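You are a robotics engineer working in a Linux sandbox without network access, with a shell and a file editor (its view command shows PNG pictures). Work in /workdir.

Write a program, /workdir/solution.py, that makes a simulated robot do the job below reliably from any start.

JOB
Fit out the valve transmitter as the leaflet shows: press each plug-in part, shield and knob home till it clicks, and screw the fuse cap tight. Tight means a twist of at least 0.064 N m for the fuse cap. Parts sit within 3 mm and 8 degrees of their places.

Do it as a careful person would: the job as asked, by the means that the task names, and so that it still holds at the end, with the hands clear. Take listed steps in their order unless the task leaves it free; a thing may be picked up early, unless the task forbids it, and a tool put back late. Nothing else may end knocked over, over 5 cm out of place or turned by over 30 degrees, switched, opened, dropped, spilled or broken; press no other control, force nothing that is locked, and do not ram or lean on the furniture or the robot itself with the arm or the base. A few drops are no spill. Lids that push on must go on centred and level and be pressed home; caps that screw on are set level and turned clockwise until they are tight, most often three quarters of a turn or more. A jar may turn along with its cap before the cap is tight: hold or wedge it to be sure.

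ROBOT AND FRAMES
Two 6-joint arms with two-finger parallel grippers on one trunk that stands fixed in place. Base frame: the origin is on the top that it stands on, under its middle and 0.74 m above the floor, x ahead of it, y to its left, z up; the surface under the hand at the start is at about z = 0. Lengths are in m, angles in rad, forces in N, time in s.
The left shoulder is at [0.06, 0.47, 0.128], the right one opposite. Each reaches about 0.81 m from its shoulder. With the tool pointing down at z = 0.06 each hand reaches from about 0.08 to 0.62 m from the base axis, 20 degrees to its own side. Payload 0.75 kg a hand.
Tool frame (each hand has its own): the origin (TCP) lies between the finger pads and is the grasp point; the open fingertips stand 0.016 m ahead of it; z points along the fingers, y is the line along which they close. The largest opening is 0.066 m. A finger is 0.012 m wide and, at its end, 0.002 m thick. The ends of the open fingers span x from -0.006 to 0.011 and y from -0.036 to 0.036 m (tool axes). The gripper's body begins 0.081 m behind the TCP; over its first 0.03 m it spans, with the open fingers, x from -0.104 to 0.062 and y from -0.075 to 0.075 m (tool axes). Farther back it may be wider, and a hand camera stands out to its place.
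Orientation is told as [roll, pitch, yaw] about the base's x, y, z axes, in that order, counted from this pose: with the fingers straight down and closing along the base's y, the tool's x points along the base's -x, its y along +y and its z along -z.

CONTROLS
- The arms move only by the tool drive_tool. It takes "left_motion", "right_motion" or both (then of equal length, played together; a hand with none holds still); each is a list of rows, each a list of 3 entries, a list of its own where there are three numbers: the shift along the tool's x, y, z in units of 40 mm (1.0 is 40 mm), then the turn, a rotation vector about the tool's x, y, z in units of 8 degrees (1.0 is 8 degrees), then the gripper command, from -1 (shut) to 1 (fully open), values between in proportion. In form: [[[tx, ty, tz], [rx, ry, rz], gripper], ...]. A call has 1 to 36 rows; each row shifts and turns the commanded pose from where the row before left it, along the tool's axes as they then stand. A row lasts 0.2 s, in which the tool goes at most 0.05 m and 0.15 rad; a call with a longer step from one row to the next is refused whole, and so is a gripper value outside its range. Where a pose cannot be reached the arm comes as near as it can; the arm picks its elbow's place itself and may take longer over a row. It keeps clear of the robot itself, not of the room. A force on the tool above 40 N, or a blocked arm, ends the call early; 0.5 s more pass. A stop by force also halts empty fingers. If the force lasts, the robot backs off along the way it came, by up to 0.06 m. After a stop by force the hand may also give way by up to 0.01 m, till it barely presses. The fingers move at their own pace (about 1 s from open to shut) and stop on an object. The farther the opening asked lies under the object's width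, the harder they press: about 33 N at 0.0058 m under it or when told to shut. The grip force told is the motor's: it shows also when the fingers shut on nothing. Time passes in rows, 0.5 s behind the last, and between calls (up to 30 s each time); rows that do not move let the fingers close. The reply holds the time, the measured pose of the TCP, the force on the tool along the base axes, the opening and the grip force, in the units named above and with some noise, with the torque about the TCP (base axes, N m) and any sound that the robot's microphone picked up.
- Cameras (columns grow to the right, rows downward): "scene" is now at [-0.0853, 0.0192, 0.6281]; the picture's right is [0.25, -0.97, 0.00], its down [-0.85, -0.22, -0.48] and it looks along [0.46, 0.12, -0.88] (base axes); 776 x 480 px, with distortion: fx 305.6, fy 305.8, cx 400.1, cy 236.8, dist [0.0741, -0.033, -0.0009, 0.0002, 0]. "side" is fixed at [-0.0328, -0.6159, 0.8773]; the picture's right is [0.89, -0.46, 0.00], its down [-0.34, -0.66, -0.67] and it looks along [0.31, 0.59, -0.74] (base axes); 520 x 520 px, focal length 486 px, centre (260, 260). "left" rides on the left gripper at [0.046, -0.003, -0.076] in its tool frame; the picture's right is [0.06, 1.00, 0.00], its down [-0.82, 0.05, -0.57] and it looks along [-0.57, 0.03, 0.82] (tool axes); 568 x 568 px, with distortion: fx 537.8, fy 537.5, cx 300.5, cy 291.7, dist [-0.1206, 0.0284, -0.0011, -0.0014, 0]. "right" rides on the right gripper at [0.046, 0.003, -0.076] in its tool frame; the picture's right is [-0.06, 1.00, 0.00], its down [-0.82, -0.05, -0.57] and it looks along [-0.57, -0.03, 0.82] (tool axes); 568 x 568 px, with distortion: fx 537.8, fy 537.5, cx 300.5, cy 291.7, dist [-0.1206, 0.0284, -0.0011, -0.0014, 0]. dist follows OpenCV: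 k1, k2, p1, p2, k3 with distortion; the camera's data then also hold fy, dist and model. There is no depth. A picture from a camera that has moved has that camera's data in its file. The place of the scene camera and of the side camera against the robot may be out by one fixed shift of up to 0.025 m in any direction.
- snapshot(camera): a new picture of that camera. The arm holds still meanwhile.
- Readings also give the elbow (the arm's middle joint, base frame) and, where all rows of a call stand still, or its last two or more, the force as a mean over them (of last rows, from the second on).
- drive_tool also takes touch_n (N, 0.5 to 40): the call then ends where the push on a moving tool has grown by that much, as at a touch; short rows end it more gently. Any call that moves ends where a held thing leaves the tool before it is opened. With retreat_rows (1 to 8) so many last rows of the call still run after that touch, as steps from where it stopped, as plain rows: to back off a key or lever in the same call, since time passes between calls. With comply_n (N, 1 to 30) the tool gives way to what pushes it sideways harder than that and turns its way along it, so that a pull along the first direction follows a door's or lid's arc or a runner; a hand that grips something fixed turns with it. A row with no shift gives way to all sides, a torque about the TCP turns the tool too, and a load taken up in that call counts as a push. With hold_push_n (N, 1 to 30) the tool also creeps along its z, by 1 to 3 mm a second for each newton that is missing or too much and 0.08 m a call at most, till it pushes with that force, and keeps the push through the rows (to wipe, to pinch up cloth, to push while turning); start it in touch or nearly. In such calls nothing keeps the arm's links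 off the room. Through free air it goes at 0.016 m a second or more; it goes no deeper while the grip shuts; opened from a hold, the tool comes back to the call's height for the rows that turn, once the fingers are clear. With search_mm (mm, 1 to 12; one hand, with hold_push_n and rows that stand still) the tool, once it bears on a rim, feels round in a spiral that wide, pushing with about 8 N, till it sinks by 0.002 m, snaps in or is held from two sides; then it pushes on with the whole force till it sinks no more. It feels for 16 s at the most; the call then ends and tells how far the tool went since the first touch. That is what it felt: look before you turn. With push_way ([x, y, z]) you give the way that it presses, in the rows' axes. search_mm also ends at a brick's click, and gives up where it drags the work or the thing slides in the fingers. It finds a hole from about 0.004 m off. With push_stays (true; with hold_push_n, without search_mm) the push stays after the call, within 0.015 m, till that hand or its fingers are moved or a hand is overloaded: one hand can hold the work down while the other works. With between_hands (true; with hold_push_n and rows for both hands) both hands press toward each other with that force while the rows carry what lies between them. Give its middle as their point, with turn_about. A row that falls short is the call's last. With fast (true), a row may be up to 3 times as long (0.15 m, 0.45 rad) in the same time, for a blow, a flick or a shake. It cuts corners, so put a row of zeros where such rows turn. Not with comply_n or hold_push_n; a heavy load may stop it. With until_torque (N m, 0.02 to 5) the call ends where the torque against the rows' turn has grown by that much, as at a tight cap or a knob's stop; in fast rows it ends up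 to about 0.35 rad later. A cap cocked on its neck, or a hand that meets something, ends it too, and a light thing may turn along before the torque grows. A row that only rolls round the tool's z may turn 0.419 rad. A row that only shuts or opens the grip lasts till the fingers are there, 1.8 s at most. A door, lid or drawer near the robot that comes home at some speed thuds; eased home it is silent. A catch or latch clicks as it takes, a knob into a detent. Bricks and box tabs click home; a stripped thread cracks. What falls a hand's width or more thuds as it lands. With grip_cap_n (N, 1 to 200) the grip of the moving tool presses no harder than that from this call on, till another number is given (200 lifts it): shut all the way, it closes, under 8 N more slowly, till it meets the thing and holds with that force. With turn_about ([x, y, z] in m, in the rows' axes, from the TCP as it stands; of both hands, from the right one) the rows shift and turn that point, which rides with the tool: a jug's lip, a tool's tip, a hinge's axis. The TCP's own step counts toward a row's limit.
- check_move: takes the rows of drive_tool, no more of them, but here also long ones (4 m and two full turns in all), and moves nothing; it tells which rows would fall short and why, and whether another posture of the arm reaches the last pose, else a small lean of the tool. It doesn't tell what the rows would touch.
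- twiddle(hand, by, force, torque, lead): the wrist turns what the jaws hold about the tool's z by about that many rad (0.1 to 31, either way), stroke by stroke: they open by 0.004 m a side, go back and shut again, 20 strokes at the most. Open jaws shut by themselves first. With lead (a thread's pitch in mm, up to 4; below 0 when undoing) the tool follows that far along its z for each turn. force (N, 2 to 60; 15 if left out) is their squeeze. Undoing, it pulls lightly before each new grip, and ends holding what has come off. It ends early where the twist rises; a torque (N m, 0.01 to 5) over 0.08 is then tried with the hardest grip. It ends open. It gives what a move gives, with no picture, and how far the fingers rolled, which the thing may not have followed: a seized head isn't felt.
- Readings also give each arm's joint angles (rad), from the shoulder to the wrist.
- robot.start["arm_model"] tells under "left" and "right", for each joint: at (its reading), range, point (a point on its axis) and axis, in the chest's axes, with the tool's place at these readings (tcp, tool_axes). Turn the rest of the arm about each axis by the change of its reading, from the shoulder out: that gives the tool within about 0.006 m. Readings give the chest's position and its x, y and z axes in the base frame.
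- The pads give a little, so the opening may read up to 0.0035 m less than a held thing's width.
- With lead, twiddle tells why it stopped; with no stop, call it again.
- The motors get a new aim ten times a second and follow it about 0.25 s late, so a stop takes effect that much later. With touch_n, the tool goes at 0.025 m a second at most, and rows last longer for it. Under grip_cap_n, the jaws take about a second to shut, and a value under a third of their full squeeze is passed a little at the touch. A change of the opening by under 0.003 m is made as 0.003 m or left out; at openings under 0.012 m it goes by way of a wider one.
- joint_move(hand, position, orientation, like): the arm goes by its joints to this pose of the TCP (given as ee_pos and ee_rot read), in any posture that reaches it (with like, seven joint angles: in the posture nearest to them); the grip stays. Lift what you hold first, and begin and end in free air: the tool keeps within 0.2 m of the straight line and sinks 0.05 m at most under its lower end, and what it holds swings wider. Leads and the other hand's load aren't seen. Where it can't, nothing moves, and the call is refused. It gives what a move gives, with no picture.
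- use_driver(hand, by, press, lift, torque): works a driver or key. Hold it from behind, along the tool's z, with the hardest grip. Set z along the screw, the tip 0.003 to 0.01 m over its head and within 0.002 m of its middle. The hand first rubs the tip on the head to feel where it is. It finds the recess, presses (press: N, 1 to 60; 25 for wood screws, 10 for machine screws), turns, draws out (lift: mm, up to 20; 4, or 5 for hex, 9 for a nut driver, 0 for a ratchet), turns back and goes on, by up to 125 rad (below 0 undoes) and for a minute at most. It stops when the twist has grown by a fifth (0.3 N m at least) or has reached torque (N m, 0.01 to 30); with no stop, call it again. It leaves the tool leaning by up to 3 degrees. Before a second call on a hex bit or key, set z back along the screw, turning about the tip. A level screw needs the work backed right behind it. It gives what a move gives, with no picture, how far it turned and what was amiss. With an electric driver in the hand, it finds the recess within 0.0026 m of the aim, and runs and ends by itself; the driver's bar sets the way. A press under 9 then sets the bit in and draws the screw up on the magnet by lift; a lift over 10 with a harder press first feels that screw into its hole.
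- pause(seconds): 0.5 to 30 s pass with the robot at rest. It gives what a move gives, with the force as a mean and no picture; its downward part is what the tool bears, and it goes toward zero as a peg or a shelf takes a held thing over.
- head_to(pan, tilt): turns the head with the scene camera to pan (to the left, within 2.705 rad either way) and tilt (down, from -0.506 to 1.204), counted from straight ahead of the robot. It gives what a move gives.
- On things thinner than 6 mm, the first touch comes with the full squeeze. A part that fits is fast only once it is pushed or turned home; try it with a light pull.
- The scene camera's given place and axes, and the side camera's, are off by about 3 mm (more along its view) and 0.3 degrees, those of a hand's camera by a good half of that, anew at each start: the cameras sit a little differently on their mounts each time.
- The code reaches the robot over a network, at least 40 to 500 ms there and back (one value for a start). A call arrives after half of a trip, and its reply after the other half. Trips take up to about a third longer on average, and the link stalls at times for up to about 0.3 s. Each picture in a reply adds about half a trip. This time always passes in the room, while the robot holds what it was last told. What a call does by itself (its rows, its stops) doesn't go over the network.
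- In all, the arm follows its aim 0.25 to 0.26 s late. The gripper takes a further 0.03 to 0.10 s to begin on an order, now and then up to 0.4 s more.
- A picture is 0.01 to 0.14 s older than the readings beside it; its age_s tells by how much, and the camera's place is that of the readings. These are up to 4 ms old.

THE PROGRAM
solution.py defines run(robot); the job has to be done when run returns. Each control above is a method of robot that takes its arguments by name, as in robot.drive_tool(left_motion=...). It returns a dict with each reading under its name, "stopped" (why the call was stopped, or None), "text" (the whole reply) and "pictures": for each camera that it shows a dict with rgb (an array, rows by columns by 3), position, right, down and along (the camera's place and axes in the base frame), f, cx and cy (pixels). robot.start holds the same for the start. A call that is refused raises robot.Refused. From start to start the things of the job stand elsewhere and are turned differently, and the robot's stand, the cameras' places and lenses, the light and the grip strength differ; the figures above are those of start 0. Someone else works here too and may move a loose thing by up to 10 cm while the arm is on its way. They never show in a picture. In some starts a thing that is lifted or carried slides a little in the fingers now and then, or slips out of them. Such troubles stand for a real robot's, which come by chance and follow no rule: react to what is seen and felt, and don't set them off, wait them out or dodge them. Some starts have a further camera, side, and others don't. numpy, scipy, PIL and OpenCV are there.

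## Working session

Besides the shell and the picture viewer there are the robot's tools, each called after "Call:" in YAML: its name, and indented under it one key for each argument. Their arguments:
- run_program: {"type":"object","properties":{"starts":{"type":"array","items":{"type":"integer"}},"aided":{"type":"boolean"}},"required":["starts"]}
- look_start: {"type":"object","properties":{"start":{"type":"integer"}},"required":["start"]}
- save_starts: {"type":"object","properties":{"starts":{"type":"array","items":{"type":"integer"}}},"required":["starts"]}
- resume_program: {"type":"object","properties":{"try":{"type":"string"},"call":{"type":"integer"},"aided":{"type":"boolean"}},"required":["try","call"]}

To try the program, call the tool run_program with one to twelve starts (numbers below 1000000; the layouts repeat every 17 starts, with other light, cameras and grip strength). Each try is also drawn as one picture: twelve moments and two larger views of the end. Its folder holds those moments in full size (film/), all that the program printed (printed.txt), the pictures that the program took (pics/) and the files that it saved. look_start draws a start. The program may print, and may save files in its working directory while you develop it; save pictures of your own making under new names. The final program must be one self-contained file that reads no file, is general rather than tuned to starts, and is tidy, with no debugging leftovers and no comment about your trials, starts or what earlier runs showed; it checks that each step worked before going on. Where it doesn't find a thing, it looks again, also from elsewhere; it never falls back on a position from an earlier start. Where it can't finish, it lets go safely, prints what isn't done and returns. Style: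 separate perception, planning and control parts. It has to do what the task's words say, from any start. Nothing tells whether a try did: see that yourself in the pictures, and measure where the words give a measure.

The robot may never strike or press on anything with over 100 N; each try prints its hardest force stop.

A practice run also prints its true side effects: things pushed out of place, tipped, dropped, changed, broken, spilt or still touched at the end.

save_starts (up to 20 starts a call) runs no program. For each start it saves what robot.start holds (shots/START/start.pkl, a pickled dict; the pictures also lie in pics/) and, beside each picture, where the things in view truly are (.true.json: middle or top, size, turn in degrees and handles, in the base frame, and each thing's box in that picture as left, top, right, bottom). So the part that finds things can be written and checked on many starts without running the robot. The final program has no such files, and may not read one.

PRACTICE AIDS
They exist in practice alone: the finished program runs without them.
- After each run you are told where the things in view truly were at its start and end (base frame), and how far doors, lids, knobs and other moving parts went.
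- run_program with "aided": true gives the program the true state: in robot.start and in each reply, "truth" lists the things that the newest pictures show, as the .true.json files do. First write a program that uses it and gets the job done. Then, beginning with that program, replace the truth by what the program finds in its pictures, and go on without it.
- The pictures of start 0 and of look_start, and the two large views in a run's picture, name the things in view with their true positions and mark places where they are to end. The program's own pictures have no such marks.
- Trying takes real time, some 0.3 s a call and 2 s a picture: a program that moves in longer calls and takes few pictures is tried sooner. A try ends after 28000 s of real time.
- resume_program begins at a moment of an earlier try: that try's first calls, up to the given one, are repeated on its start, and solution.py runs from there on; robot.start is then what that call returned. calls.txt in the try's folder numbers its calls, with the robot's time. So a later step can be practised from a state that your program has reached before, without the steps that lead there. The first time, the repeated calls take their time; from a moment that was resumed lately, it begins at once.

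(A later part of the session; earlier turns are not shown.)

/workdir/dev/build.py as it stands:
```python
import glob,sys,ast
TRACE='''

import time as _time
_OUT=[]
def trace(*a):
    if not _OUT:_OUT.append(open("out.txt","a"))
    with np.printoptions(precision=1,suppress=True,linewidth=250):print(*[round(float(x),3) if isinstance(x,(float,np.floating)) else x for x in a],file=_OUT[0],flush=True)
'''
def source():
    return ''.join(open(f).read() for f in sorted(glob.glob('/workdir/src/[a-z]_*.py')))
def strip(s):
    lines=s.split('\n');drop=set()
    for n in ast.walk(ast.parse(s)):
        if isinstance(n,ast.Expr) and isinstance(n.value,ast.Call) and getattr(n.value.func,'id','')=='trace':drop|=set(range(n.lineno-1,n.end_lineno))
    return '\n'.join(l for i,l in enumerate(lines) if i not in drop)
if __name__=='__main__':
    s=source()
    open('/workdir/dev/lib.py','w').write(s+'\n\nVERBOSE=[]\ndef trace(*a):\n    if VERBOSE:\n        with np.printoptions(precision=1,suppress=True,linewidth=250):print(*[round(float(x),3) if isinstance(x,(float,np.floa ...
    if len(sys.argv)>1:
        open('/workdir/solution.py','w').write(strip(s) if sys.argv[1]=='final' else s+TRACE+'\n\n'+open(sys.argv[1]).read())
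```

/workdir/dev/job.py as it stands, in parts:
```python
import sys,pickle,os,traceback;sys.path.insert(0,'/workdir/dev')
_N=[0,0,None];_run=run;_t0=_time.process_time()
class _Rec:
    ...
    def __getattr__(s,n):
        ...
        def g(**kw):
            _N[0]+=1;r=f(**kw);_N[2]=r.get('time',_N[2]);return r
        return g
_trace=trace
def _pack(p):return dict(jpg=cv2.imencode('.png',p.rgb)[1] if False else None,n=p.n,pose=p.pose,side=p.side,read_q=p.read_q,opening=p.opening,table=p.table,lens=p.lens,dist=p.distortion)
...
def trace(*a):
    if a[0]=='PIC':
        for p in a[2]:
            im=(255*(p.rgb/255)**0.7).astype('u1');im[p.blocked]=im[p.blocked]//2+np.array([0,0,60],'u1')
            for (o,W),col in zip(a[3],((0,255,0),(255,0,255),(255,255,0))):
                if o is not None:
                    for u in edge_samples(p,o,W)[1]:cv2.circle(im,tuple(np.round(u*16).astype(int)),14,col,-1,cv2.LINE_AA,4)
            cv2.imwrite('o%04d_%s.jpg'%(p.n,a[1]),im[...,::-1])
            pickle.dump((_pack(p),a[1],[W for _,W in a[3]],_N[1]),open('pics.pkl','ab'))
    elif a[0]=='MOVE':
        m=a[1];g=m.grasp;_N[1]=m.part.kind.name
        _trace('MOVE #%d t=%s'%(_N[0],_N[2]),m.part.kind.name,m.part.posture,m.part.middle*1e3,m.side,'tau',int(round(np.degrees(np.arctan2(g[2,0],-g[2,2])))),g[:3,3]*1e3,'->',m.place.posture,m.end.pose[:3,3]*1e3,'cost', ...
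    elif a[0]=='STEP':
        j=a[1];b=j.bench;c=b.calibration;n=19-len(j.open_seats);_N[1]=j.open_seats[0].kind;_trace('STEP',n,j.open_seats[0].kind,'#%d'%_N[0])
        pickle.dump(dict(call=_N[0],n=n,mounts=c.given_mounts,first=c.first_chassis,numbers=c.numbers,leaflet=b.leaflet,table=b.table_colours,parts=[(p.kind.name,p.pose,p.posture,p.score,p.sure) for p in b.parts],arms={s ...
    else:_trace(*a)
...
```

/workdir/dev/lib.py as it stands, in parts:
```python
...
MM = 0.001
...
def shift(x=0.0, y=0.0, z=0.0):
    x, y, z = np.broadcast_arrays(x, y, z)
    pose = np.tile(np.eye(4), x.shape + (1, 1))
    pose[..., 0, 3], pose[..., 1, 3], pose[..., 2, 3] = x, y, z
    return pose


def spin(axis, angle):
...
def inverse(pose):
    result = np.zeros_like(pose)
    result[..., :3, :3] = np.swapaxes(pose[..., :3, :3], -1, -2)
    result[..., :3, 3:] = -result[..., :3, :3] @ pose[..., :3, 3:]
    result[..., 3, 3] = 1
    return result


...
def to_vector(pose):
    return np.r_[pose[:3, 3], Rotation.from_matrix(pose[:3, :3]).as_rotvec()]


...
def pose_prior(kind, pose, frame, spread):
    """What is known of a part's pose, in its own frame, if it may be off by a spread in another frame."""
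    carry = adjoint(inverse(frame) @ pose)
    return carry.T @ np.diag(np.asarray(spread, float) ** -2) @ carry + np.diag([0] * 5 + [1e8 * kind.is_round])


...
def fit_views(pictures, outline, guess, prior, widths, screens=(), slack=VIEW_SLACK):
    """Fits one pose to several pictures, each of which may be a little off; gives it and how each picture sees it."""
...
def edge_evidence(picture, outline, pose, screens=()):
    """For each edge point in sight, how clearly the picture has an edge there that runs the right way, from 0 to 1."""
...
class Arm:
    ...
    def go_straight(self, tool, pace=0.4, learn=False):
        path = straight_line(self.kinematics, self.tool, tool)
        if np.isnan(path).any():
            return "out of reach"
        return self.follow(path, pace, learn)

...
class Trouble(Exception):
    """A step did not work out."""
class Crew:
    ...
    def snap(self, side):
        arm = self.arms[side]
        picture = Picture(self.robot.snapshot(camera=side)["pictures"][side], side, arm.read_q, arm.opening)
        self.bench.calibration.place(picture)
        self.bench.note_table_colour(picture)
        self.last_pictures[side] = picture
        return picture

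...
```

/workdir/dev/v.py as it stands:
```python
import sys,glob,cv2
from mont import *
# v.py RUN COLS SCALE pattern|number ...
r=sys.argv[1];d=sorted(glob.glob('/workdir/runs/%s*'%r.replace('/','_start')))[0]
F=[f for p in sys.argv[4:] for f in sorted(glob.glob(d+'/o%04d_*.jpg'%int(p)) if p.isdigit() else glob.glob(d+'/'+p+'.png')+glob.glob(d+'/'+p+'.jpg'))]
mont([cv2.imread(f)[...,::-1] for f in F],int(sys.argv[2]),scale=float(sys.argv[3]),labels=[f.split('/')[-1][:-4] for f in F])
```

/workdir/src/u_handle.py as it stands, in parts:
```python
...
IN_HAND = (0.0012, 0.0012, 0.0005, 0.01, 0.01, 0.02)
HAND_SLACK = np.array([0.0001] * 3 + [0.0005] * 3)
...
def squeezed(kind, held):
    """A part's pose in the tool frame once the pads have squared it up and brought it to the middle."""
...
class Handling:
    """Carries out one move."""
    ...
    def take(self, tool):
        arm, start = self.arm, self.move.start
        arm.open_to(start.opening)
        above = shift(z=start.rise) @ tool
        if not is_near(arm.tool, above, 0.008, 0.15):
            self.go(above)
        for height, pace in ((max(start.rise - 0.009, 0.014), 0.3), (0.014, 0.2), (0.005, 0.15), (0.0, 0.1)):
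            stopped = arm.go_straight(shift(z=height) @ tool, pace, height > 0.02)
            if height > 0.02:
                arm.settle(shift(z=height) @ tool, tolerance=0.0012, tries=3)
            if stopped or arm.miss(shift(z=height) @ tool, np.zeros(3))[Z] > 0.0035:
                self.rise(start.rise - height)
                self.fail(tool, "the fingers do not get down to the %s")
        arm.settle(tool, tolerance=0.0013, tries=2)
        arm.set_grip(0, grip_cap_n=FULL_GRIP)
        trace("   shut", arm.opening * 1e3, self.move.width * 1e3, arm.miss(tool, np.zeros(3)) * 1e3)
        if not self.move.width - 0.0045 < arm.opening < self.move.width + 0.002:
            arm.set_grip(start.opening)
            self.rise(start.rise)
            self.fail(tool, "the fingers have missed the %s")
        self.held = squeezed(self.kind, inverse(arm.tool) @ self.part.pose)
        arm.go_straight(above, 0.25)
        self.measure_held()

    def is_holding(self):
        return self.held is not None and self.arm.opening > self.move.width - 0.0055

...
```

View /workdir/tmp/a.png

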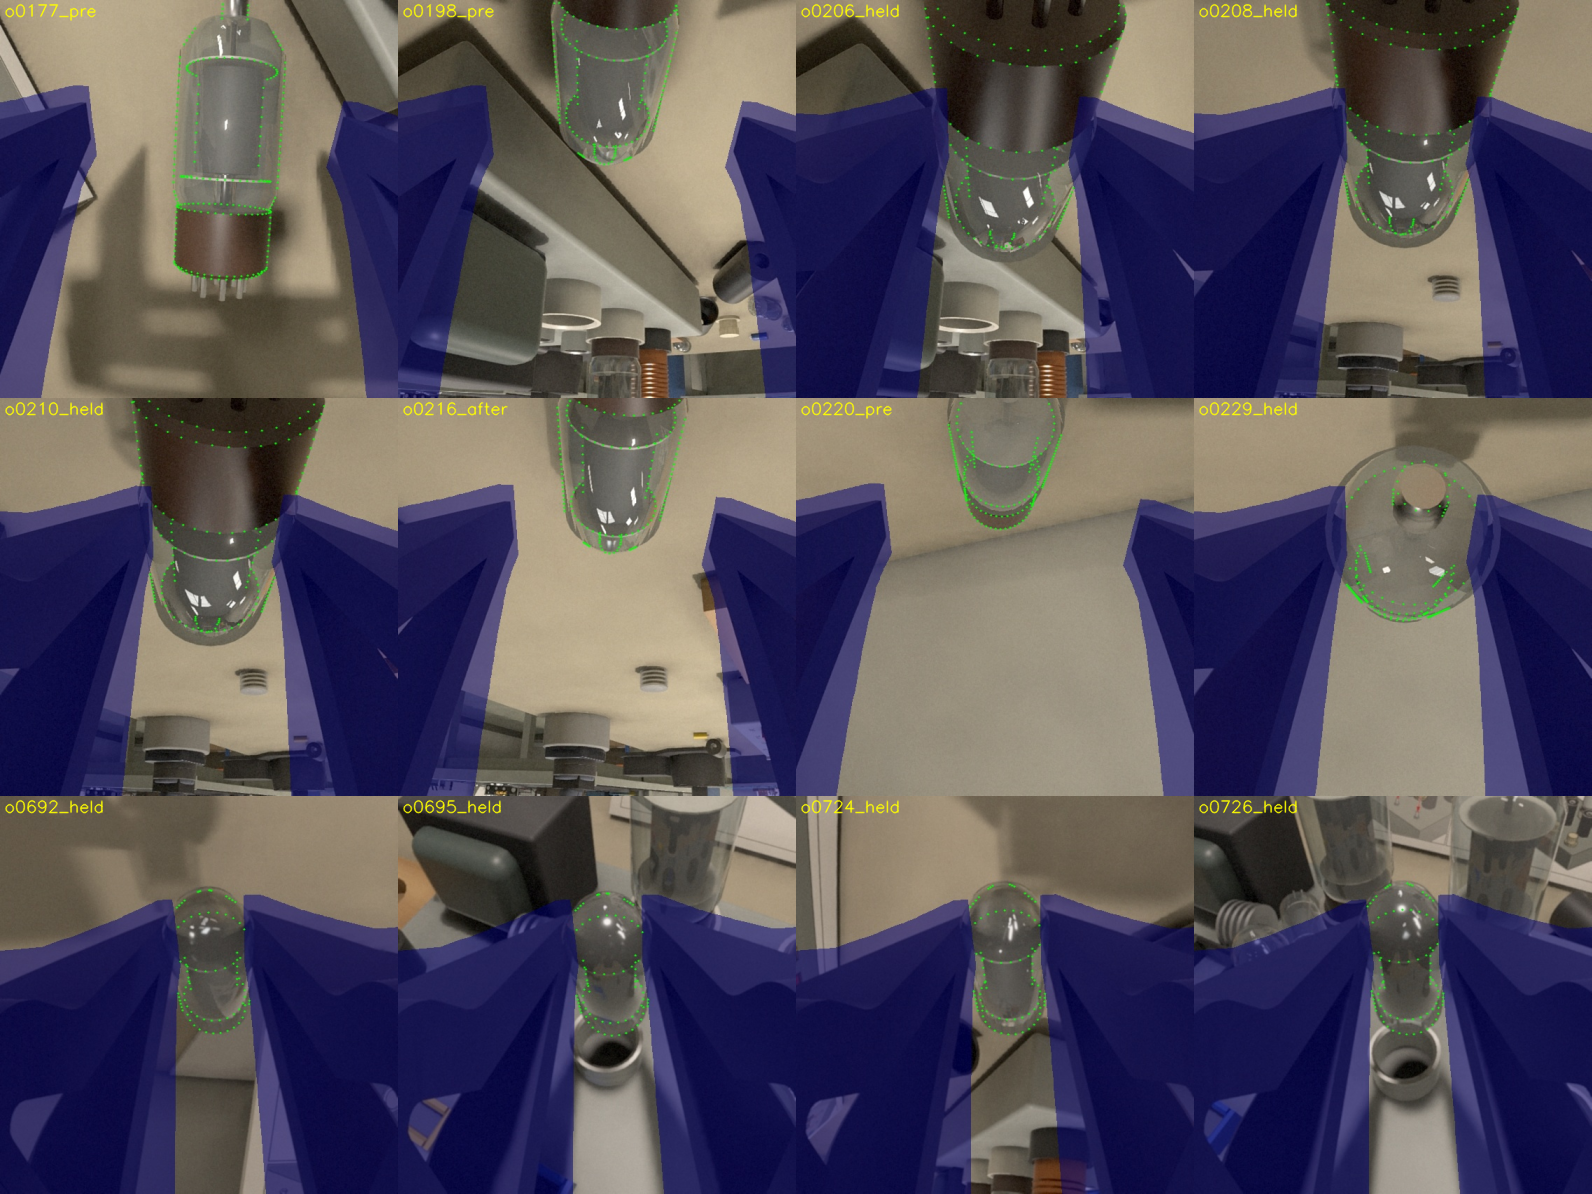

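```bash
cd /workdir && awk '/^STEP 3/,/^STEP 5/' runs/023_start1/out.txt | grep -v "^travel\|track" | cut -c1-150; cat shots/7/pics/*left*.true.json | head -c 900; cat src/f_vision.py
```

```text
STEP 3 cooler #282
MOVE #282 t=635.2 cooler standing [291.8 443.1   9.5] left tau 35 [ 5.   0.  20.5] -> fitted [398.4 -56.4 144.5] cost 11.493 41.8 41.8 cpu 77
   before grasp 0.647 0.515 [-0.5  0.2  0.3  0.1  0.1  0. ]
   settle [-0.4 -0.5  0.2  0.4 -3.3  1.2] [-1.  -3.9  3.4 -1.3 -3.1 -1. ]
   settle [-0.3  0.  -0.1  0.7 -4.   0.6] [ 0.2 -3.2  3.9 -0.2 -4.7  0.7]
   shut 24.4 25.8 [-0.4 -0.2 -0.1  0.7 -4.   0.6]
   in hand 0.689 [  1.2   0.1   1.1   0.2 -64.3   0. ] 24.4
   in hand 0.498 [ 0.2 -0.1  0.1 -0.1 -0.6  0. ] 24.4
   chassis [0.2 0.3] 0.77 118
   settle [ 0.4 -1.7 -1.1 -0.8 -3.3  3.6] [-3.   4.3 -2.8  6.1 -5.9 -6.8]
   settle [ 0.2 -0.8 -1.2  1.9 -1.   0.3] [-1.4  4.1 -3.5  3.3 -0.2 -2.4]
   hover [-0.8  0.  11.6 -1.4 -1.6  0.3]
   sink 0 [-0.3 -0.5  9.9 -3.5  5.7  5.4] [-2.6  2.8 -1.6]
   HEARD pop
   sink 0 [-0.4 -0.5  4.2 -2.6 -1.3  0.3] [-3.6  4.6 -2.4]
   HEARD snap
STEP 4 cooler #303
MOVE #303 t=680.8 cooler standing [149.5  92.5   9.4] left tau -25 [ 2.  0. 23.] -> fitted [398.3   9.6 144.5] cost 11.661 41.8 41.8 cpu 80
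   before grasp 0.55 0.469 [ 0.9 -0.3 -0.   1.5 -1.1 -0. ]
   settle [ 1.  -2.1 -0.5 -2.3 -5.3  5.5] [-2.4  3.5 -4.   3.1 -7.8 -7.1]
   settle [ 0.5 -1.2  1.7 -4.2 -4.5  3.1] [-1.6 -3.4 -2.3  3.  -2.7 -5.9]
   settle [-0.4  0.2 -1.2  7.1  0.6  0.4] [-2.1  3.9 -2.3  5.5  2.6 -7.6]
   settle [ 1.3  0.1 -1.   4.5 -5.   7.4] [ -0.4   1.7  -0.6   8.6  -5.  -12.7]
   settle [ 0.4 -0.7 -0.2  0.3 -1.7  0.8] [-0.7  1.9 -2.5  2.2 -1.2 -2.9]
   shut 24.6 25.8 [ 1.1 -0.9 -0.4 -0.3 -6.5  4.5]
   in hand 0.639 [ 0.6  0.1  0.2  0.1 -6.7  0. ] 24.6
   in hand 0.509 [ 0.1  0.1 -0.2  0.2 -2.9  0. ] 24.6
   chassis [0.4 0.1] 0.787 117
   settle [ 0.1 -1.2  1.  -2.8 -5.6 -0.6] [-2.3 -0.6 -1.   3.4 -4.1 -1.6]
   settle [ 0.1 -0.1 -0.1 -1.  -4.5 -0.8] [-1.1 -2.3  4.9  3.  -6.2 -0.1]
   hover [ 0.2  0.  12.7  3.4 -3.2 -0.8]
   sink 0 [ 0.9 -0.2  6.8  0.8  1.9 -0.5] [ 0.8 -2.2 -1.2]
   sink 0 [ 0.2 -0.   3.7  1.8  3.8 -0.5] [-2.5  4.8 -2.8]
STEP 5 small valve #328
{"time_s": 0.0, "things": [{"name": "anode cooler", "centre": [0.193, 0.178, 0.009], "size": [0.026, 0.026, 0.018], "yaw": -111.0, "tilt": 0, "foot_top_z": [0.0, 0.018]}, {"name": "anode cooler", "centre": [0.593, 0.36, 0.009], "size": [0.026, 0.026, 0.018], "yaw": -121.0, "tilt": 0, "foot_top_z": [0.0, 0.018], "box": [494, 358, 532, 395]}, {"name": "cartridge fuse", "centre": [0.262, -0.468, 0.019], "size": [0.01, 0.01, 0.038], "yaw": 165.0, "tilt": 0, "foot_top_z": [0.0, 0.038]}, {"name": "output valve", "centre": [0.488, 0.125, 0.018], "size": [0.036, 0.036, 0.104], "yaw": -31.0, "tilt": 90, "foot_top_z": [-0.007, 0.043], "box": [186, 240, 311, 314]}, {"name": "output valve", "centre": [0.179, 0.001, 0.018], "size": [0.036, 0.036, 0.104], "yaw": 17.0, "tilt": 90, "foot_top_z": [-0.007, 0.043]}, {"name": "tank coil", "centre": [0.131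, 0.261, 0.015], "size": [0.03, 0.03, 0.067], "yaw": 

# ======================================================================
# Perception: pictures, and fitting outlines to them
# ======================================================================

def camera_pose(data):
    axes = np.array([data["right"], data["down"], data["along"]]).T
    return make_pose(Rotation.from_matrix(axes).as_matrix(), data["position"])


class Picture:
    """One picture with its lens; `pose` is the best estimate of where the camera was."""

    def __init__(self, data, side=None, read_q=None, opening=None):
        self.side, self.read_q, self.opening = side, read_q, opening
        self.rgb = np.asarray(data["rgb"])
        self.pose = camera_pose(data)
        self.lens = np.array([[data["f"], 0, data["cx"]], [0, data.get("fy", data["f"]), data["cy"]], [0, 0, 1]])
        self.distortion = np.array(data.get("dist", np.zeros(5)), float)
        self.size = np.array(self.rgb.shape[1::-1])
        self.blocked = np.zeros(self.rgb.shape[:2], bool)
        self.table = np.zeros(3)
        self._tones = None

    @property
    def tones(self):
        """The colours on a scale on which noise is alike in light and shade."""
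        if self._tones is None:
            self._tones = cv2.GaussianBlur(16 * np.sqrt(self.rgb.astype(np.float32) + 6), (0, 0), 0.8)
        return self._tones

    def pixels(self, points):
        """Where points in the camera's frame show."""
        depth = np.maximum(points[..., Z], 1e-3)
        x, y = np.clip(points[..., X] / depth, -1.7, 1.7), np.clip(points[..., Y] / depth, -1.7, 1.7)
        k1, k2, p1, p2, k3 = self.distortion
        r = x * x + y * y
        gain = 1 + r * (k1 + r * (k2 + r * k3))
        bent = np.stack([x * gain + 2 * p1 * x * y + p2 * (r + 2 * x * x),
                         y * gain + 2 * p2 * x * y + p1 * (r + 2 * y * y)], -1)
        return bent * np.diag(self.lens)[:2] + self.lens[:2, 2]

    def project(self, points):
        """Where points in the base frame show."""
        return self.pixels((points - self.pose[:3, 3]) @ self.pose[:3, :3])

    def sharpness(self, pose):
        """Pixels to the millimetre on a thing, within the range over which edge searches scale with it."""
        return np.clip(self.lens[0, 0] * MM / np.linalg.norm(pose[:3, 3] - self.pose[:3, 3]) / 1.6, 1, 2)

    def shows(self, pixels, border=3):
        """Which pixels are in the picture and not behind the fingers."""
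        inside = ((pixels > border) & (pixels < self.size - 1 - border)).all(-1)
        index = np.clip(pixels, 0, self.size - 1).astype(int)
        return inside & ~self.blocked[index[..., 1], index[..., 0]]

    def block_fingers(self, mount, margin=1.2 * MM):
        mask = np.zeros(self.blocked.shape, np.uint8)
        for sign, pair in itertools.product((-1, 1), zip(FINGER, FINGER[1:])):
            corners = np.array([(x, sign * (self.opening / 2 + y), z + margin) for z, least, most, thickness in pair
                                for x in (least - margin, most + margin) for y in (-margin / 2, thickness + margin)])
            seen = move_points(inverse(mount), corners)
            straight = seen[:, :2] / np.maximum(seen[:, 2:], 0.004)
            rim = cv2.convexHull(straight.astype(np.float32))[:, 0]
            rim = np.clip(np.linspace(rim, np.roll(rim, -1, 0), 8, axis=1).reshape(-1, 2), -0.8, 0.8)
            cv2.fillPoly(mask, [self.pixels(np.c_[rim, np.ones(len(rim))]).round().astype(np.int32)], 1)
        self.blocked = mask > 0


def screened(points, eye, screens, margin=0.5 * MM):
    """Which points are hidden from the eye by the screens, which are (outline, pose) pairs."""
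    hidden = np.zeros(len(points), bool)
    for outline, pose in screens:
        into = inverse(pose)
        hidden |= outline.hides(move_points(into, points), into[:3, :3] @ eye + into[:3, 3], -margin)
    return hidden


def edge_samples(picture, outline, pose, screens=()):
    """The visible edge points of a thing: in its own frame, as pixels, and their direction there."""
    eye = inverse(pose) @ picture.pose[:, 3]
    points, directions = outline.seen_from(eye[:3])
    world = move_points(pose, points)
    pixels = picture.project(world)
    shows = picture.shows(pixels) & ((world - picture.pose[:3, 3]) @ picture.pose[:3, Z] > 0.02)
    shows[shows] = ~screened(world[shows], picture.pose[:3, 3], screens)
    ahead = picture.project(move_points(pose, points[shows] + 1e-4 * directions[shows]))
    return points[shows], pixels[shows], unit(ahead - pixels[shows])


def sample_image(image, pixels):
    pixels = pixels.astype(np.float32)
    return cv2.remap(image, pixels[..., 0], pixels[..., 1], cv2.INTER_LINEAR, borderMode=cv2.BORDER_REPLICATE)


class EdgeMatch:
    """The edges in a picture that lie near those of an outline, and how they pull on its pose."""

    def __init__(self, picture, outline, pose, width, screens=()):
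        points, pixels, tangents = edge_samples(picture, outline, pose, screens)
        self.width, self.count = width, len(points)
        if not self.count:
            return
        normals = np.c_[-tangents[:, 1], tangents[:, 0]]
        reach = int(3 * width + 2)
        across = pixels[:, None] + np.arange(-reach - 1, reach + 2)[:, None] * normals[:, None]
        profile = sum(sample_image(picture.tones, across + k * tangents[:, None]) for k in (-1.5, 0, 1.5)) / 3
        slope = np.linalg.norm(profile[:, 2:] - profile[:, :-2], axis=2) / 3.46
        before, here, after = slope[:, :-2], slope[:, 1:-1], slope[:, 2:]
        peak = (here > before) & (here >= after) & (here > 1)
        nudge = 0.5 * (before - after) / np.minimum(before - 2 * here + after, -1e-6)
        self.offsets = np.arange(-reach + 1, reach) + np.where(peak, nudge, 0)
        self.strengths = np.where(peak, here / (here + 4), 0)
        view = inverse(picture.pose) @ pose
        seen = move_points(view, points)
        pull = np.c_[normals, -(normals * seen[:, :2]).sum(1) / seen[:, Z]] * picture.lens[0, 0] / seen[:, 2:]
        pull = pull @ view[:3, :3]
        self.jacobian = np.c_[pull, np.cross(points, pull)]

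    def equations(self, change):
        """Information matrix and vector for a change of pose, and the share of edges that then agree."""
        misses = self.offsets - (self.jacobian @ change)[:, None]
        votes = self.strengths * np.exp(-0.5 * (misses / self.width) ** 2)
        total = votes.sum(1)
        trust = total / (total + 0.08)
        weighted = self.jacobian.T * trust / (2 * self.width) ** 2
        return weighted @ self.jacobian, weighted @ ((votes * self.offsets).sum(1) / (total + 1e-9)), trust.mean()


@dataclass
class Fit:
    pose: np.ndarray
    agreement: float
    count: int
    information: np.ndarray


def fit_outline(picture, outline, guess, spread, widths=(3, 2, 1.5, 1, 0.8), screens=()):
    """Fits a thing's pose to one picture; spread is how far the guess may be off, in the thing's frame."""
    prior = np.diag(np.asarray(spread, float) ** -2)
    pose = guess
    for width in widths:
        match = EdgeMatch(picture, outline, pose, width, screens)
        if match.count < 8:
            return Fit(guess, 0.0, 0, np.zeros((6, 6)))
        drift, change = to_vector(inverse(guess) @ pose), np.zeros(6)
        for _ in range(5):
            matrix, vector, agreement = match.equations(change)
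            change = np.linalg.solve(matrix + prior, vector - prior @ drift)
        pose = pose @ from_vector(change)
    return Fit(pose, agreement, match.count, matrix)


def oriented_edges(tones):
    """For each of eight directions, how much edge runs that way at each pixel."""
    gx, gy = cv2.Sobel(tones, -1, 1, 0) / 8, cv2.Sobel(tones, -1, 0, 1) / 8
    xx, xy, yy = (gx * gx).sum(2), (gx * gy).sum(2), (gy * gy).sum(2)
    maps = []
    for angle in np.arange(8) * np.pi / 8:
        c, s = np.float32(np.cos(angle)), np.float32(np.sin(angle))
        across = np.maximum(c * c * yy - 2 * c * s * xy + s * s * xx, 0)
        edge = np.maximum(np.sqrt(across) - 1.5 * np.sqrt(np.maximum(xx + yy - across, 0)), 0)
        maps.append(cv2.GaussianBlur(edge / (edge + 8), (0, 0), 0.8))
    return np.array(maps)


def edge_maps(picture, scale):
    """The oriented edges of the shrunk picture."""
    tones = cv2.resize(picture.tones, None, fx=1 / scale, fy=1 / scale, interpolation=cv2.INTER_AREA)
    blocked = cv2.resize(picture.blocked.astype(np.uint8), tones.shape[1::-1]) > 0
    return np.where(blocked, np.float32(0.15), oriented_edges(tones))


def direction_bins(tangents):
    return np.round(np.arctan2(tangents[..., 1], tangents[..., 0]) / np.pi * 8).astype(int) % 8


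def search_outline(picture, outline, guesses, reach):
    """Slides the outline over the picture, up to reach pixels from each guess; gives the best pose."""
    half = reach // 2
    maps = np.pad(edge_maps(picture, 2), ((0, 0), (half, half), (half, half)), constant_values=0.15)
    best = (-1, None)
    for guess in guesses:
        points, pixels, tangents = edge_samples(picture, outline, guess)
        if len(points) < 20:
            continue
        cells = np.round(pixels / 2 - 0.25).astype(int)
        score = sum(maps[k, y:y + 2 * half + 1, x:x + 2 * half + 1]
                    for (x, y), k in zip(cells, direction_bins(tangents))) / len(points)
        if score.max() > best[0]:
            slide = 2 * (np.array(np.unravel_index(score.argmax(), score.shape))[::-1] - half)
            best = (score.max(), (guess, points, pixels + slide))
    if best[1] is None:
        return guesses[0]
    guess, points, pixels = best[1]
    seen = move_points(inverse(picture.pose) @ guess, points)
    _, turn, move = cv2.solvePnP(seen, pixels, picture.lens, picture.distortion, np.zeros(3), np.zeros(3), True)
    return picture.pose @ from_vector(np.r_[move.ravel(), turn.ravel()]) @ inverse(picture.pose) @ guess
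```

```bash
cd /workdir && python - <<'EOF'
import re
s=open('src/u_handle.py').read()
s=s.replace("""        self.held = squeezed(self.kind, inverse(arm.tool) @ self.part.pose)
        arm.go_straight(above, 0.25)
""","""        self.held = squeezed(self.kind, inverse(arm.tool) @ self.part.pose)
        self.note_grip()
        arm.go_straight(above, 0.25)
""")
s=s.replace("""    def is_holding(self):""","""    def note_grip(self):
        picture = self.crew.snap(self.side)
        trace("PIC", "ref", [picture], [(self.kind.outline, self.arm.tool @ self.held)])

    def is_holding(self):""")
open('src/u_handle.py','w').write(s)
s=open('dev/job.py').read()
s=s.replace("_N[2]=r.get('time',_N[2]);return r","_N[2]=r.get('time',_N[2]);_T[0]=r.get('truth',_T[0]);return r").replace("_N=[0,0,None];","_N=[0,0,None];_T=[None];")
s=s.replace("pickle.dump((_pack(p),a[1],[W for _,W in a[3]],_N[1]),","pickle.dump((_pack(p),a[1],[W for _,W in a[3]],_N[1],_T[0]),")
s+='''
_NAMES={'coil':'tank coil','cooler':'anode cooler','fuse':'cartridge fuse','relay':'antenna relay','shield':'valve shield'}
def _truth(kind,pose):
    T=_T[0]
    if not T:return None
    T=T['things'] if isinstance(T,dict) else T
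    c=(pose@(0,0,(kind.height-kind.pins)/2*MM,1))[:3];n=_NAMES.get(kind.name,kind.name)
    L=[t for t in T if n in t['name'] and np.linalg.norm(t['centre']-c)<0.04]
    if not L:return None
    t=min(L,key=lambda t:np.linalg.norm(t['centre']-c));return np.array(t['centre'])-c,t.get('tilt'),t['yaw']
_ng=Handling.note_grip
def _note(s):
    _ng(s);t=_truth(s.kind,s.arm.tool@s.held);s.off=t[0] if t else None;s.held0=s.held
    _trace('   TRUE ref',t and (t[0]*1e3,t[1:]),np.degrees(np.arccos((s.arm.tool@s.held)[2,2])))
Handling.note_grip=_note
def _measure(s):
    if not s.is_holding():raise Trouble("the %s has slipped out of the fingers"%s.kind.name)
    tool,picture=s.arm.tool,s.crew.snap(s.side);plane=tool@shift(z=0.007)@spin(X,np.pi/2);guess=tool@s.held
    t=_truth(s.kind,guess)
    if t and s.off is not None:
        d=tool[:3,:3].T@(t[0]-s.off);_trace('   TRUE #%d'%_N[0],d*1e3,t[1:],np.degrees(np.arccos(guess[2,2])),'down',-tool[2,:3])
        if np.hypot(d[0],d[2])>0.0025:guess=tool@shift(d[0],0,d[2])@s.held;_trace('   SLID')
    pose=fit_views([picture],s.kind.outline,guess,pose_prior(s.kind,guess,plane,IN_HAND),(2,1.4,1),(),HAND_SLACK)[1][0]
    ev=np.r_[edge_evidence(picture,s.kind.outline,pose),np.zeros(15)].mean()
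    _trace("   in hand",ev,to_vector(inverse(tool@s.held)@pose)*1e3,s.arm.opening*1e3);trace("PIC","held",[picture],[(s.kind.outline,pose)])
    s.held=inverse(tool)@(pose if ev>0.3 else guess);return picture
Handling.measure_held=_measure
'''
open('dev/job.py','w').write(s)
EOF
python dev/build.py dev/job.py
```

```text
(no output)
```

Call:
run_program:
  starts: [7,2]
  aided: true

```text
start 7: the program ran to its end; ended at 1478 s after 697 calls; force stops 0; side effects: none; picture: runs/024_start7/film.png
truly, at the start (base frame, m): anode cooler middle [0.193, 0.178, 0.009], turned -111.0 degrees; anode cooler middle [0.593, 0.36, 0.009], turned -121.0 degrees; cartridge fuse middle [0.262, -0.468, 0.019], turned 165.0 degrees; output valve middle [0.488, 0.125, 0.018], turned -31.0 degrees; output valve middle [0.179, 0.001, 0.018], turned 17.0 degrees; tank coil middle [0.131, 0.261, 0.015], turned -173.0 degrees; antenna relay middle [0.516, 0.403, 0.014], turned 135.0 degrees; small valve middle [0.494, -0.251, 0.01], turned -154.0 degrees; valve shield middle [0.425, -0.234, 0.016], turned -110.0 degrees; small valve middle [0.53, -0.342, 0.01], turned 113.0 degrees; valve shield middle [0.147, -0.296, 0.016], turned 89.0 degrees; small valve middle [0.345, -0.432, 0.01], turned 2.0 degrees; valve shield middle [0.492, -0.108, 0.016], turned 57.0 degrees; red crystal middle [0.384, -0.357, 0.005], turned -50.0 degrees; yellow crystal middle [0.143, -0.193, 0.005], turned -105.0 degrees; blue crystal middle [0.465, -0.451, 0.005], turned 93.0 degrees
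truly, at the end (base frame, m): anode cooler middle [0.404, -0.058, 0.153], turned -47.0 degrees; anode cooler middle [0.404, 0.008, 0.153], turned -137.0 degrees; cartridge fuse middle [0.262, -0.468, 0.019], turned 165.0 degrees; output valve middle [0.404, 0.008, 0.102], turned 57.0 degrees; output valve middle [0.404, -0.058, 0.102], turned -124.0 degrees; tank coil middle [0.404, -0.124, 0.084], turned 89.0 degrees; antenna relay middle [0.336, 0.062, 0.072], turned -179.0 degrees; small valve middle [0.342, -0.108, 0.077], turned -84.0 degrees; valve shield middle [0.342, 0.008, 0.08], turned -164.0 degrees; small valve middle [0.342, -0.05, 0.077], turned -137.0 degrees; valve shield middle [0.342, -0.05, 0.08], turned -115.0 degrees; small valve middle [0.342, 0.008, 0.077], turned -138.0 degrees; valve shield middle [0.342, -0.108, 0.08], turned -105.0 degrees; red crystal middle [0.384, -0.357, 0.005], turned -50.0 degrees; yellow crystal middle [0.143, -0.193, 0.005], turned -105.0 degrees; blue crystal middle [0.465, -0.451, 0.005], turned 93.0 degrees
Stopped: the fuse could not be fitted.
Not done: fuse, fuse cap, red crystal, yellow crystal, blue crystal, knob, knob

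start 2: the program ran to its end; ended at 2204 s after 1256 calls; force stops 0; side effects: tx shield0 is still touched; picture: runs/024_start2/film.png
truly, at the start (base frame, m): anode cooler middle [0.154, 0.082, 0.009], turned -42.0 degrees; anode cooler middle [0.102, 0.158, 0.009], turned -122.0 degrees; cartridge fuse middle [0.207, -0.072, 0.019], turned 34.0 degrees; output valve middle [0.512, 0.434, 0.018], turned -178.0 degrees; output valve middle [0.562, 0.27, 0.018], turned -4.0 degrees; tank coil middle [0.457, 0.177, 0.015], turned -170.0 degrees; antenna relay middle [0.225, 0.43, 0.014], turned -59.0 degrees; small valve middle [0.164, 0.003, 0.01], turned 92.0 degrees; valve shield middle [0.126, -0.31, 0.016], turned 107.0 degrees; small valve middle [0.539, -0.31, 0.01], turned 138.0 degrees; valve shield middle [0.479, -0.185, 0.016], turned 173.0 degrees; small valve middle [0.183, -0.119, 0.01], turned 87.0 degrees; valve shield middle [0.406, -0.298, 0.016], turned -160.0 degrees; red crystal middle [0.481, -0.268, 0.005], turned 84.0 degrees; yellow crystal middle [0.453, -0.353, 0.005], turned 81.0 degrees; blue crystal middle [0.495, -0.143, 0.005], turned 55.0 degrees
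truly, at the end (base frame, m): anode cooler middle [0.404, 0.008, 0.153], turned 33.0 degrees; anode cooler middle [0.404, -0.058, 0.153], turned -18.0 degrees; cartridge fuse middle [0.207, -0.072, 0.019], turned 34.0 degrees; output valve middle [0.404, -0.058, 0.102], turned 26.0 degrees; output valve middle [0.404, 0.008, 0.102], turned 109.0 degrees; tank coil middle [0.404, -0.124, 0.084], turned 98.0 degrees; antenna relay middle [0.225, 0.43, 0.014], turned -59.0 degrees; small valve middle [0.342, -0.109, 0.077], turned -79.0 degrees; valve shield middle [0.268, -0.509, 0.052], turned 88.0 degrees; small valve middle [0.342, 0.008, 0.077], turned -139.0 degrees; valve shield middle [0.342, 0.008, 0.08], turned -160.0 degrees; small valve middle [0.342, -0.05, 0.077], turned -138.0 degrees; valve shield middle [0.341, -0.05, 0.08], turned -179.0 degrees; red crystal middle [0.481, -0.268, 0.005], turned 84.0 degrees; yellow crystal middle [0.453, -0.353, 0.005], turned 81.0 degrees; blue crystal middle [0.495, -0.143, 0.005], turned 55.0 degrees
Stopped: row 21 steps farther than a row can; nothing moved.
Not done: shield, shield, relay, fuse, fuse cap, red crystal, yellow crystal, blue crystal, knob, knob
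CRASH ('truth',_T[0]);return r
               ~^^^^^^
           ~~~~~~~~~~~~^^
Refused: row 1 steps farther than a row can; nothing moved
```

```bash
cd /workdir; grep -E "STEP|MOVE|TROUBLE|SLID|ADAPT|STOPPED|TRUE #|HEARD pop|search|way round shield" runs/024_start7/out.txt | cut -c1-150 | tail -n +3 | awk '/TRUE #/{ if (p) print; next} {print}' p=1 | head -150
```

```text
   way round shield [119.5 121. ] [0.6430758313919634, 0.6452417869797065]
search None 51 {} [('output valve', 'lying', 0.56), ('output valve', 'lying', 0.55), ('coil', 'lying', 0.65), ('shield', 'lying', 0.73), ('shield', 'l
STEP 0 coil #113
MOVE #113 t=292.2 coil lying [132.4 263.4  14.5] left tau -60 [-7.  0. 54.] -> fitted [ 401.2 -122.5   57. ] cost 10.859 47.0 47.0 cpu 47
   TRUE #125 [-0.3  0.2 -0.3] (90, 104.0) 90.919 down [-0.5 -0.   0.9]
   TRUE #127 [ 2.4  1.4 -1.1] (1, 89.0) 0.184 down [0.9 0.  0.5]
   SLID
STEP 1 output valve #140
MOVE #140 t=365.8 output valve lying [176.8  -0.7  17.2] right tau 60 [10.   0.  64.2] -> fitted [401.3 -56.5  59. ] cost 11.561 52.0 52.0 cpu 52
   TRUE #153 [ 0.1 -0.   0.9] (90, 18.0) 89.738 down [ 0.5 -0.   0.9]
   TRUE #156 [-0.2  0.7  1.2] (0, -124.0) 0.243 down [-0.9  0.   0.5]
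STEP 2 output valve #170
MOVE #170 t=426.8 output valve lying [483.5 122.6  16.8] left tau 115 [ 6.   0.  35.6] -> lying [299.6 472.8  18. ] cost 22.18 52.0 52.0 cpu 56
   TRUE #184 [-0.   0.6  0.1] (90, -32.0) 90.575 down [-0.4  0.1  0.9]
   TRUE #186 [-0.2 -0.1  0.5] (90, -30.0) 90.363 down [-0.4  0.   0.9]
MOVE #192 t=469.9 output valve lying [276.8 432.   18. ] left tau 40 [ 6.   0.  64.2] -> fitted [401.4   9.5  59. ] cost 10.673 52.0 52.0 cpu 61
MOVE #195 t=478.9 output valve lying [271.3 433.6  18.7] left tau 40 [ 6.   0.  64.2] -> fitted [401.4   9.5  59. ] cost 10.715 52.0 52.0 cpu 63
   STOPPED stopped in row 9 (left hand): the held thing left the tool; the commanded pose is now the measured one
TROUBLE the output valve has slipped out of the fingers
search [0.3 0.4 0.1] 5 {} [('shield', 'lying', 0.73), ('shield', 'lying', 0.69), ('shield', 'lying', 0.65), ('relay', 'lying', 0.6), ('fuse cap', 'sta
MOVE #220 t=523.8 output valve lying [265.4 417.2  15.6] left tau 40 [ 6.   0.  64.2] -> fitted [401.4   9.5  59. ] cost 10.689 52.0 52.0 cpu 66
   TRUE #232 [ 0.8 -0.9  0.2] (90, -25.0) 90.011 down [ 0.8 -0.   0.6]
   TRUE #234 [-0.9 -1.2 -0.6] (1, 57.0) 0.056 down [-0.6 -0.   0.8]
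STEP 3 cooler #249
MOVE #249 t=574.8 cooler standing [190.7 179.7   9.4] left tau -40 [-3.  0. 23.] -> fitted [401.3 -56.5 144.5] cost 11.692 41.8 41.8 cpu 71
   TRUE #263 [-0.2  0.1  0.1] (1, -110.0) 0.439 down [0.6 0.  0.8]
   TRUE #265 [ 0.7 -0.1 -0.1] (0, -48.0) 0.322 down [0.6 0.  0.8]
   HEARD pop
STEP 4 cooler #274
MOVE #274 t=622.3 cooler standing [590.6 360.6   9.5] left tau -25 [ 2.  0. 23.] -> fitted [401.4   9.5 144.5] cost 11.372 41.8 41.8 cpu 74
   TRUE #287 [-1.1 -0.1 -0.1] (1, -121.0) 0.23 down [0.4 0.  0.9]
   TRUE #289 [-0.4  0.2  0.5] (0, -137.0) 0.113 down [0.4 0.  0.9]
   HEARD pop
STEP 5 small valve #298
MOVE #298 t=662.7 small valve lying [ 341.9 -427.5    9.9] right tau 55 [10.   0.  30.9] -> fitted [339.4   9.6  56.5] cost 12.24 37.0 37.0 cpu 76
   TRUE #313 [-0.2 -0.7 -0.2] (90, 1.0) 90.377 down [ 0.6 -0.   0.8]
   TRUE #316 [-1.3  1.  -0.9] (1, -139.0) 0.184 down [-0.8  0.   0.6]
STEP 6 small valve #331
MOVE #331 t=725.1 small valve lying [ 524.2 -342.3   10.1] right tau 65 [11.   0.  30.9] -> fitted [339.3 -48.4  56.5] cost 12.384 37.0 37.0 cpu 79
   TRUE #347 [-0.7  1.   0.2] (90, 113.0) 90.73 down [ 0.4 -0.   0.9]
   TRUE #350 [1.5 0.1 0.9] (3, -137.0) 0.142 down [-0.9  0.   0.4]
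STEP 7 small valve #367
MOVE #367 t=789.0 small valve lying [ 493.1 -252.7   10.5] right tau -70 [-10.    0.   35.7] -> fitted [ 339.2 -106.4   56.5] cost 11.73 37.0 37.0 cpu
   TRUE #381 [-0.5  0.3  0.2] (90, -157.0) 90.029 down [-0.3 -0.1  0.9]
   TRUE #383 [ 1.9  0.3 -0.8] (1, -85.0) 0.432 down [0.9 0.  0.3]
STEP 8 shield #399
   way round shield [ 80.5 127.8] [0.7182441965404248, 0.7243563521784803]
   way round shield [123.2  74. ] [0.6756723495719876, 0.6786797216280552]
   way round shield [ 85.3 105.5] [0.7692613305759325, 0.7702568882773986]
MOVE #412 t=891.6 shield lying [ 422.  -233.1   15.5] right tau 40 [ 8.   0.  41.6] -> fitted [339.4   9.6  50. ] cost 13.626 47.0 47.0 cpu 88
   TRUE #426 [ 0.1 -0.4 -0.2] (91, -156.0) 90.508 down [0.8 0.  0.6]
   TRUE #428 [ 0.7 -0.4  0.3] (1, -164.0) 0.363 down [-0.6  0.   0.8]
STEP 9 shield #449
MOVE #449 t=956.3 shield lying [ 143.6 -294.2   14.9] right tau -50 [-6.   0.  59.4] -> fitted [339.3 -48.4  50. ] cost 13.135 47.0 47.0 cpu 90
   TRUE #461 [-0.6 -0.8  0.5] (89, -37.0) 89.748 down [-0.6 -0.1  0.8]
   TRUE #463 [0.9 0.7 1. ] (0, -112.0) 0.086 down [ 0.8 -0.   0.6]
STEP 10 shield #486
MOVE #486 t=1023.4 shield lying [ 488.7 -107.1   15.3] right tau -90 [-3.   0.  59.4] -> fitted [ 339.2 -106.4   50. ] cost 17.758 47.0 47.0 cpu 92
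   TRUE #496 [ 1.2  0.  -0.3] (90, 49.0) 90.502 down [-0.  0.  1.]
   ADAPT [ 0.1  0.  -4.3  1.7 -6.  -0. ]
   TRUE #498 [ 6.9 -1.  -4.3] (0, -90.0) 0.069 down [ 1.  0. -0.]
   SLID
   ADAPT [-6.5  0.   4.8 -0.  -5.5 -0.6]
   TRUE #500 [-0.2  0.3  0.7] (0, -105.0) 0.167 down [ 1.  0. -0.]
STEP 11 relay #525
MOVE #525 t=1089.5 relay lying [511.4 405.9  14.7] left tau 45 [ 7.   0.  39.8] -> fitted [333.4  63.6  57. ] cost 12.547 44.0 44.0 cpu 96
   TRUE #538 [-0.   0.5 -0. ] (90, 15.0) 89.374 down [0.7 0.  0.7]
   TRUE #540 [2.  1.4 0.7] (1, -180.0) 0.156 down [-0.7 -0.   0.7]
STEP 12 fuse #553
MOVE #553 t=1146.4 fuse standing [546.8 113.3  17.9] left tau -40 [-2.   0.  48.8] -> fitted [333.5 115.6  50. ] cost 17.314 26.0 26.0 cpu 98
TROUBLE the fingers have missed the fuse
MOVE #563 t=1168.3 fuse standing [546.8 113.3  17.9] left tau -30 [ 0.   0.  48.8] -> fitted [333.5 115.6  50. ] cost 20.658 26.0 26.0 cpu 99
search [0.5 0.1 0. ] 4 {} [('fuse cap', 'standing', 0.67), ('knob', 'standing', 0.65), ('knob', 'standing', 0.58), ('red crystal', 'lying', 0.6), ('ye
MOVE #574 t=1189.8 fuse standing [546.6 113.1  18.9] left tau -30 [ 0.   0.  48.8] -> fitted [333.5 115.6  50. ] cost 20.453 26.0 26.0 cpu 101
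TROUBLE the fingers have missed the fuse
MOVE #585 t=1213.9 fuse standing [546.4 114.8  19. ] left tau -40 [-2.   0.  48.8] -> fitted [333.5 115.6  50. ] cost 23.654 26.0 26.0 cpu 103
TROUBLE the fingers have missed the fuse
MOVE #594 t=1229.8 fuse standing [546.4 114.8  19. ] left tau -30 [ 0.   0.  48.8] -> fitted [333.5 115.6  50. ] cost 26.899 26.0 26.0 cpu 105
TROUBLE the fingers have missed the fuse
MOVE #603 t=1246.6 fuse standing [545.  115.3  19. ] left tau -20 [ 3.   0.  48.8] -> fitted [333.5 115.6  50. ] cost 24.269 26.0 26.0 cpu 108
TROUBLE the fingers have missed the fuse
MOVE #612 t=1263.6 fuse standing [544.2 114.7  19.1] left tau 55 [10.  0. 45.] -> fitted [333.5 115.6  50. ] cost 22.896 15.0 26.0 cpu 108
search [0.5 0.1 0. ] 4 {} [('fuse cap', 'standing', 0.67), ('knob', 'standing', 0.65), ('knob', 'standing', 0.58), ('red crystal', 'lying', 0.6), ('ye
MOVE #623 t=1292.2 fuse standing [546.2 113.3  18.9] left tau -40 [-2.  0. 45.] -> fitted [333.5 115.6  50. ] cost 32.43 26.0 26.0 cpu 114
TROUBLE the fingers have missed the fuse
MOVE #633 t=1317.6 fuse standing [546.2 113.3  18.9] left tau -20 [ 3.   0.  48.8] -> fitted [333.5 115.6  50. ] cost 34.562 26.0 26.0 cpu 121
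TROUBLE the fingers have missed the fuse
MOVE #645 t=1343.7 fuse standing [546.2 114.2  18.9] left tau -45 [-3.   0.  48.8] -> fitted [333.5 115.6  50. ] cost 37.251 26.0 26.0 cpu 126
TROUBLE the fingers have missed the fuse
MOVE #654 t=1364.6 fuse standing [546.2 114.2  18.9] left tau -20 [ 3.   0.  48.8] -> fitted [333.5 115.6  50. ] cost 40.341 26.0 26.0 cpu 134
TROUBLE the fingers have missed the fuse
MOVE #663 t=1386.7 fuse standing [545.5 114.2  18.9] left tau -20 [ 3.   0.  48.8] -> fitted [333.5 115.6  50. ] cost 41.256 26.0 26.0 cpu 141
search [0.5 0.1 0. ] 4 {} [('fuse cap', 'standing', 0.67), ('knob', 'standing', 0.65), ('knob', 'standing', 0.58), ('red crystal', 'lying', 0.6), ('ye
MOVE #675 t=1421.1 fuse standing [546.2 113.3  18.8] left tau -40 [-2.  0. 45.] -> fitted [333.5 115.6  50. ] cost 43.214 26.0 26.0 cpu 149
TROUBLE the fingers have missed the fuse
MOVE #687 t=1453.1 fuse standing [546.2 113.3  18.8] left tau -25 [ 2.   0.  48.8] -> fitted [333.5 115.6  50. ] cost 47.91 26.0 26.0 cpu 154
TROUBLE the fingers have missed the fuse
```

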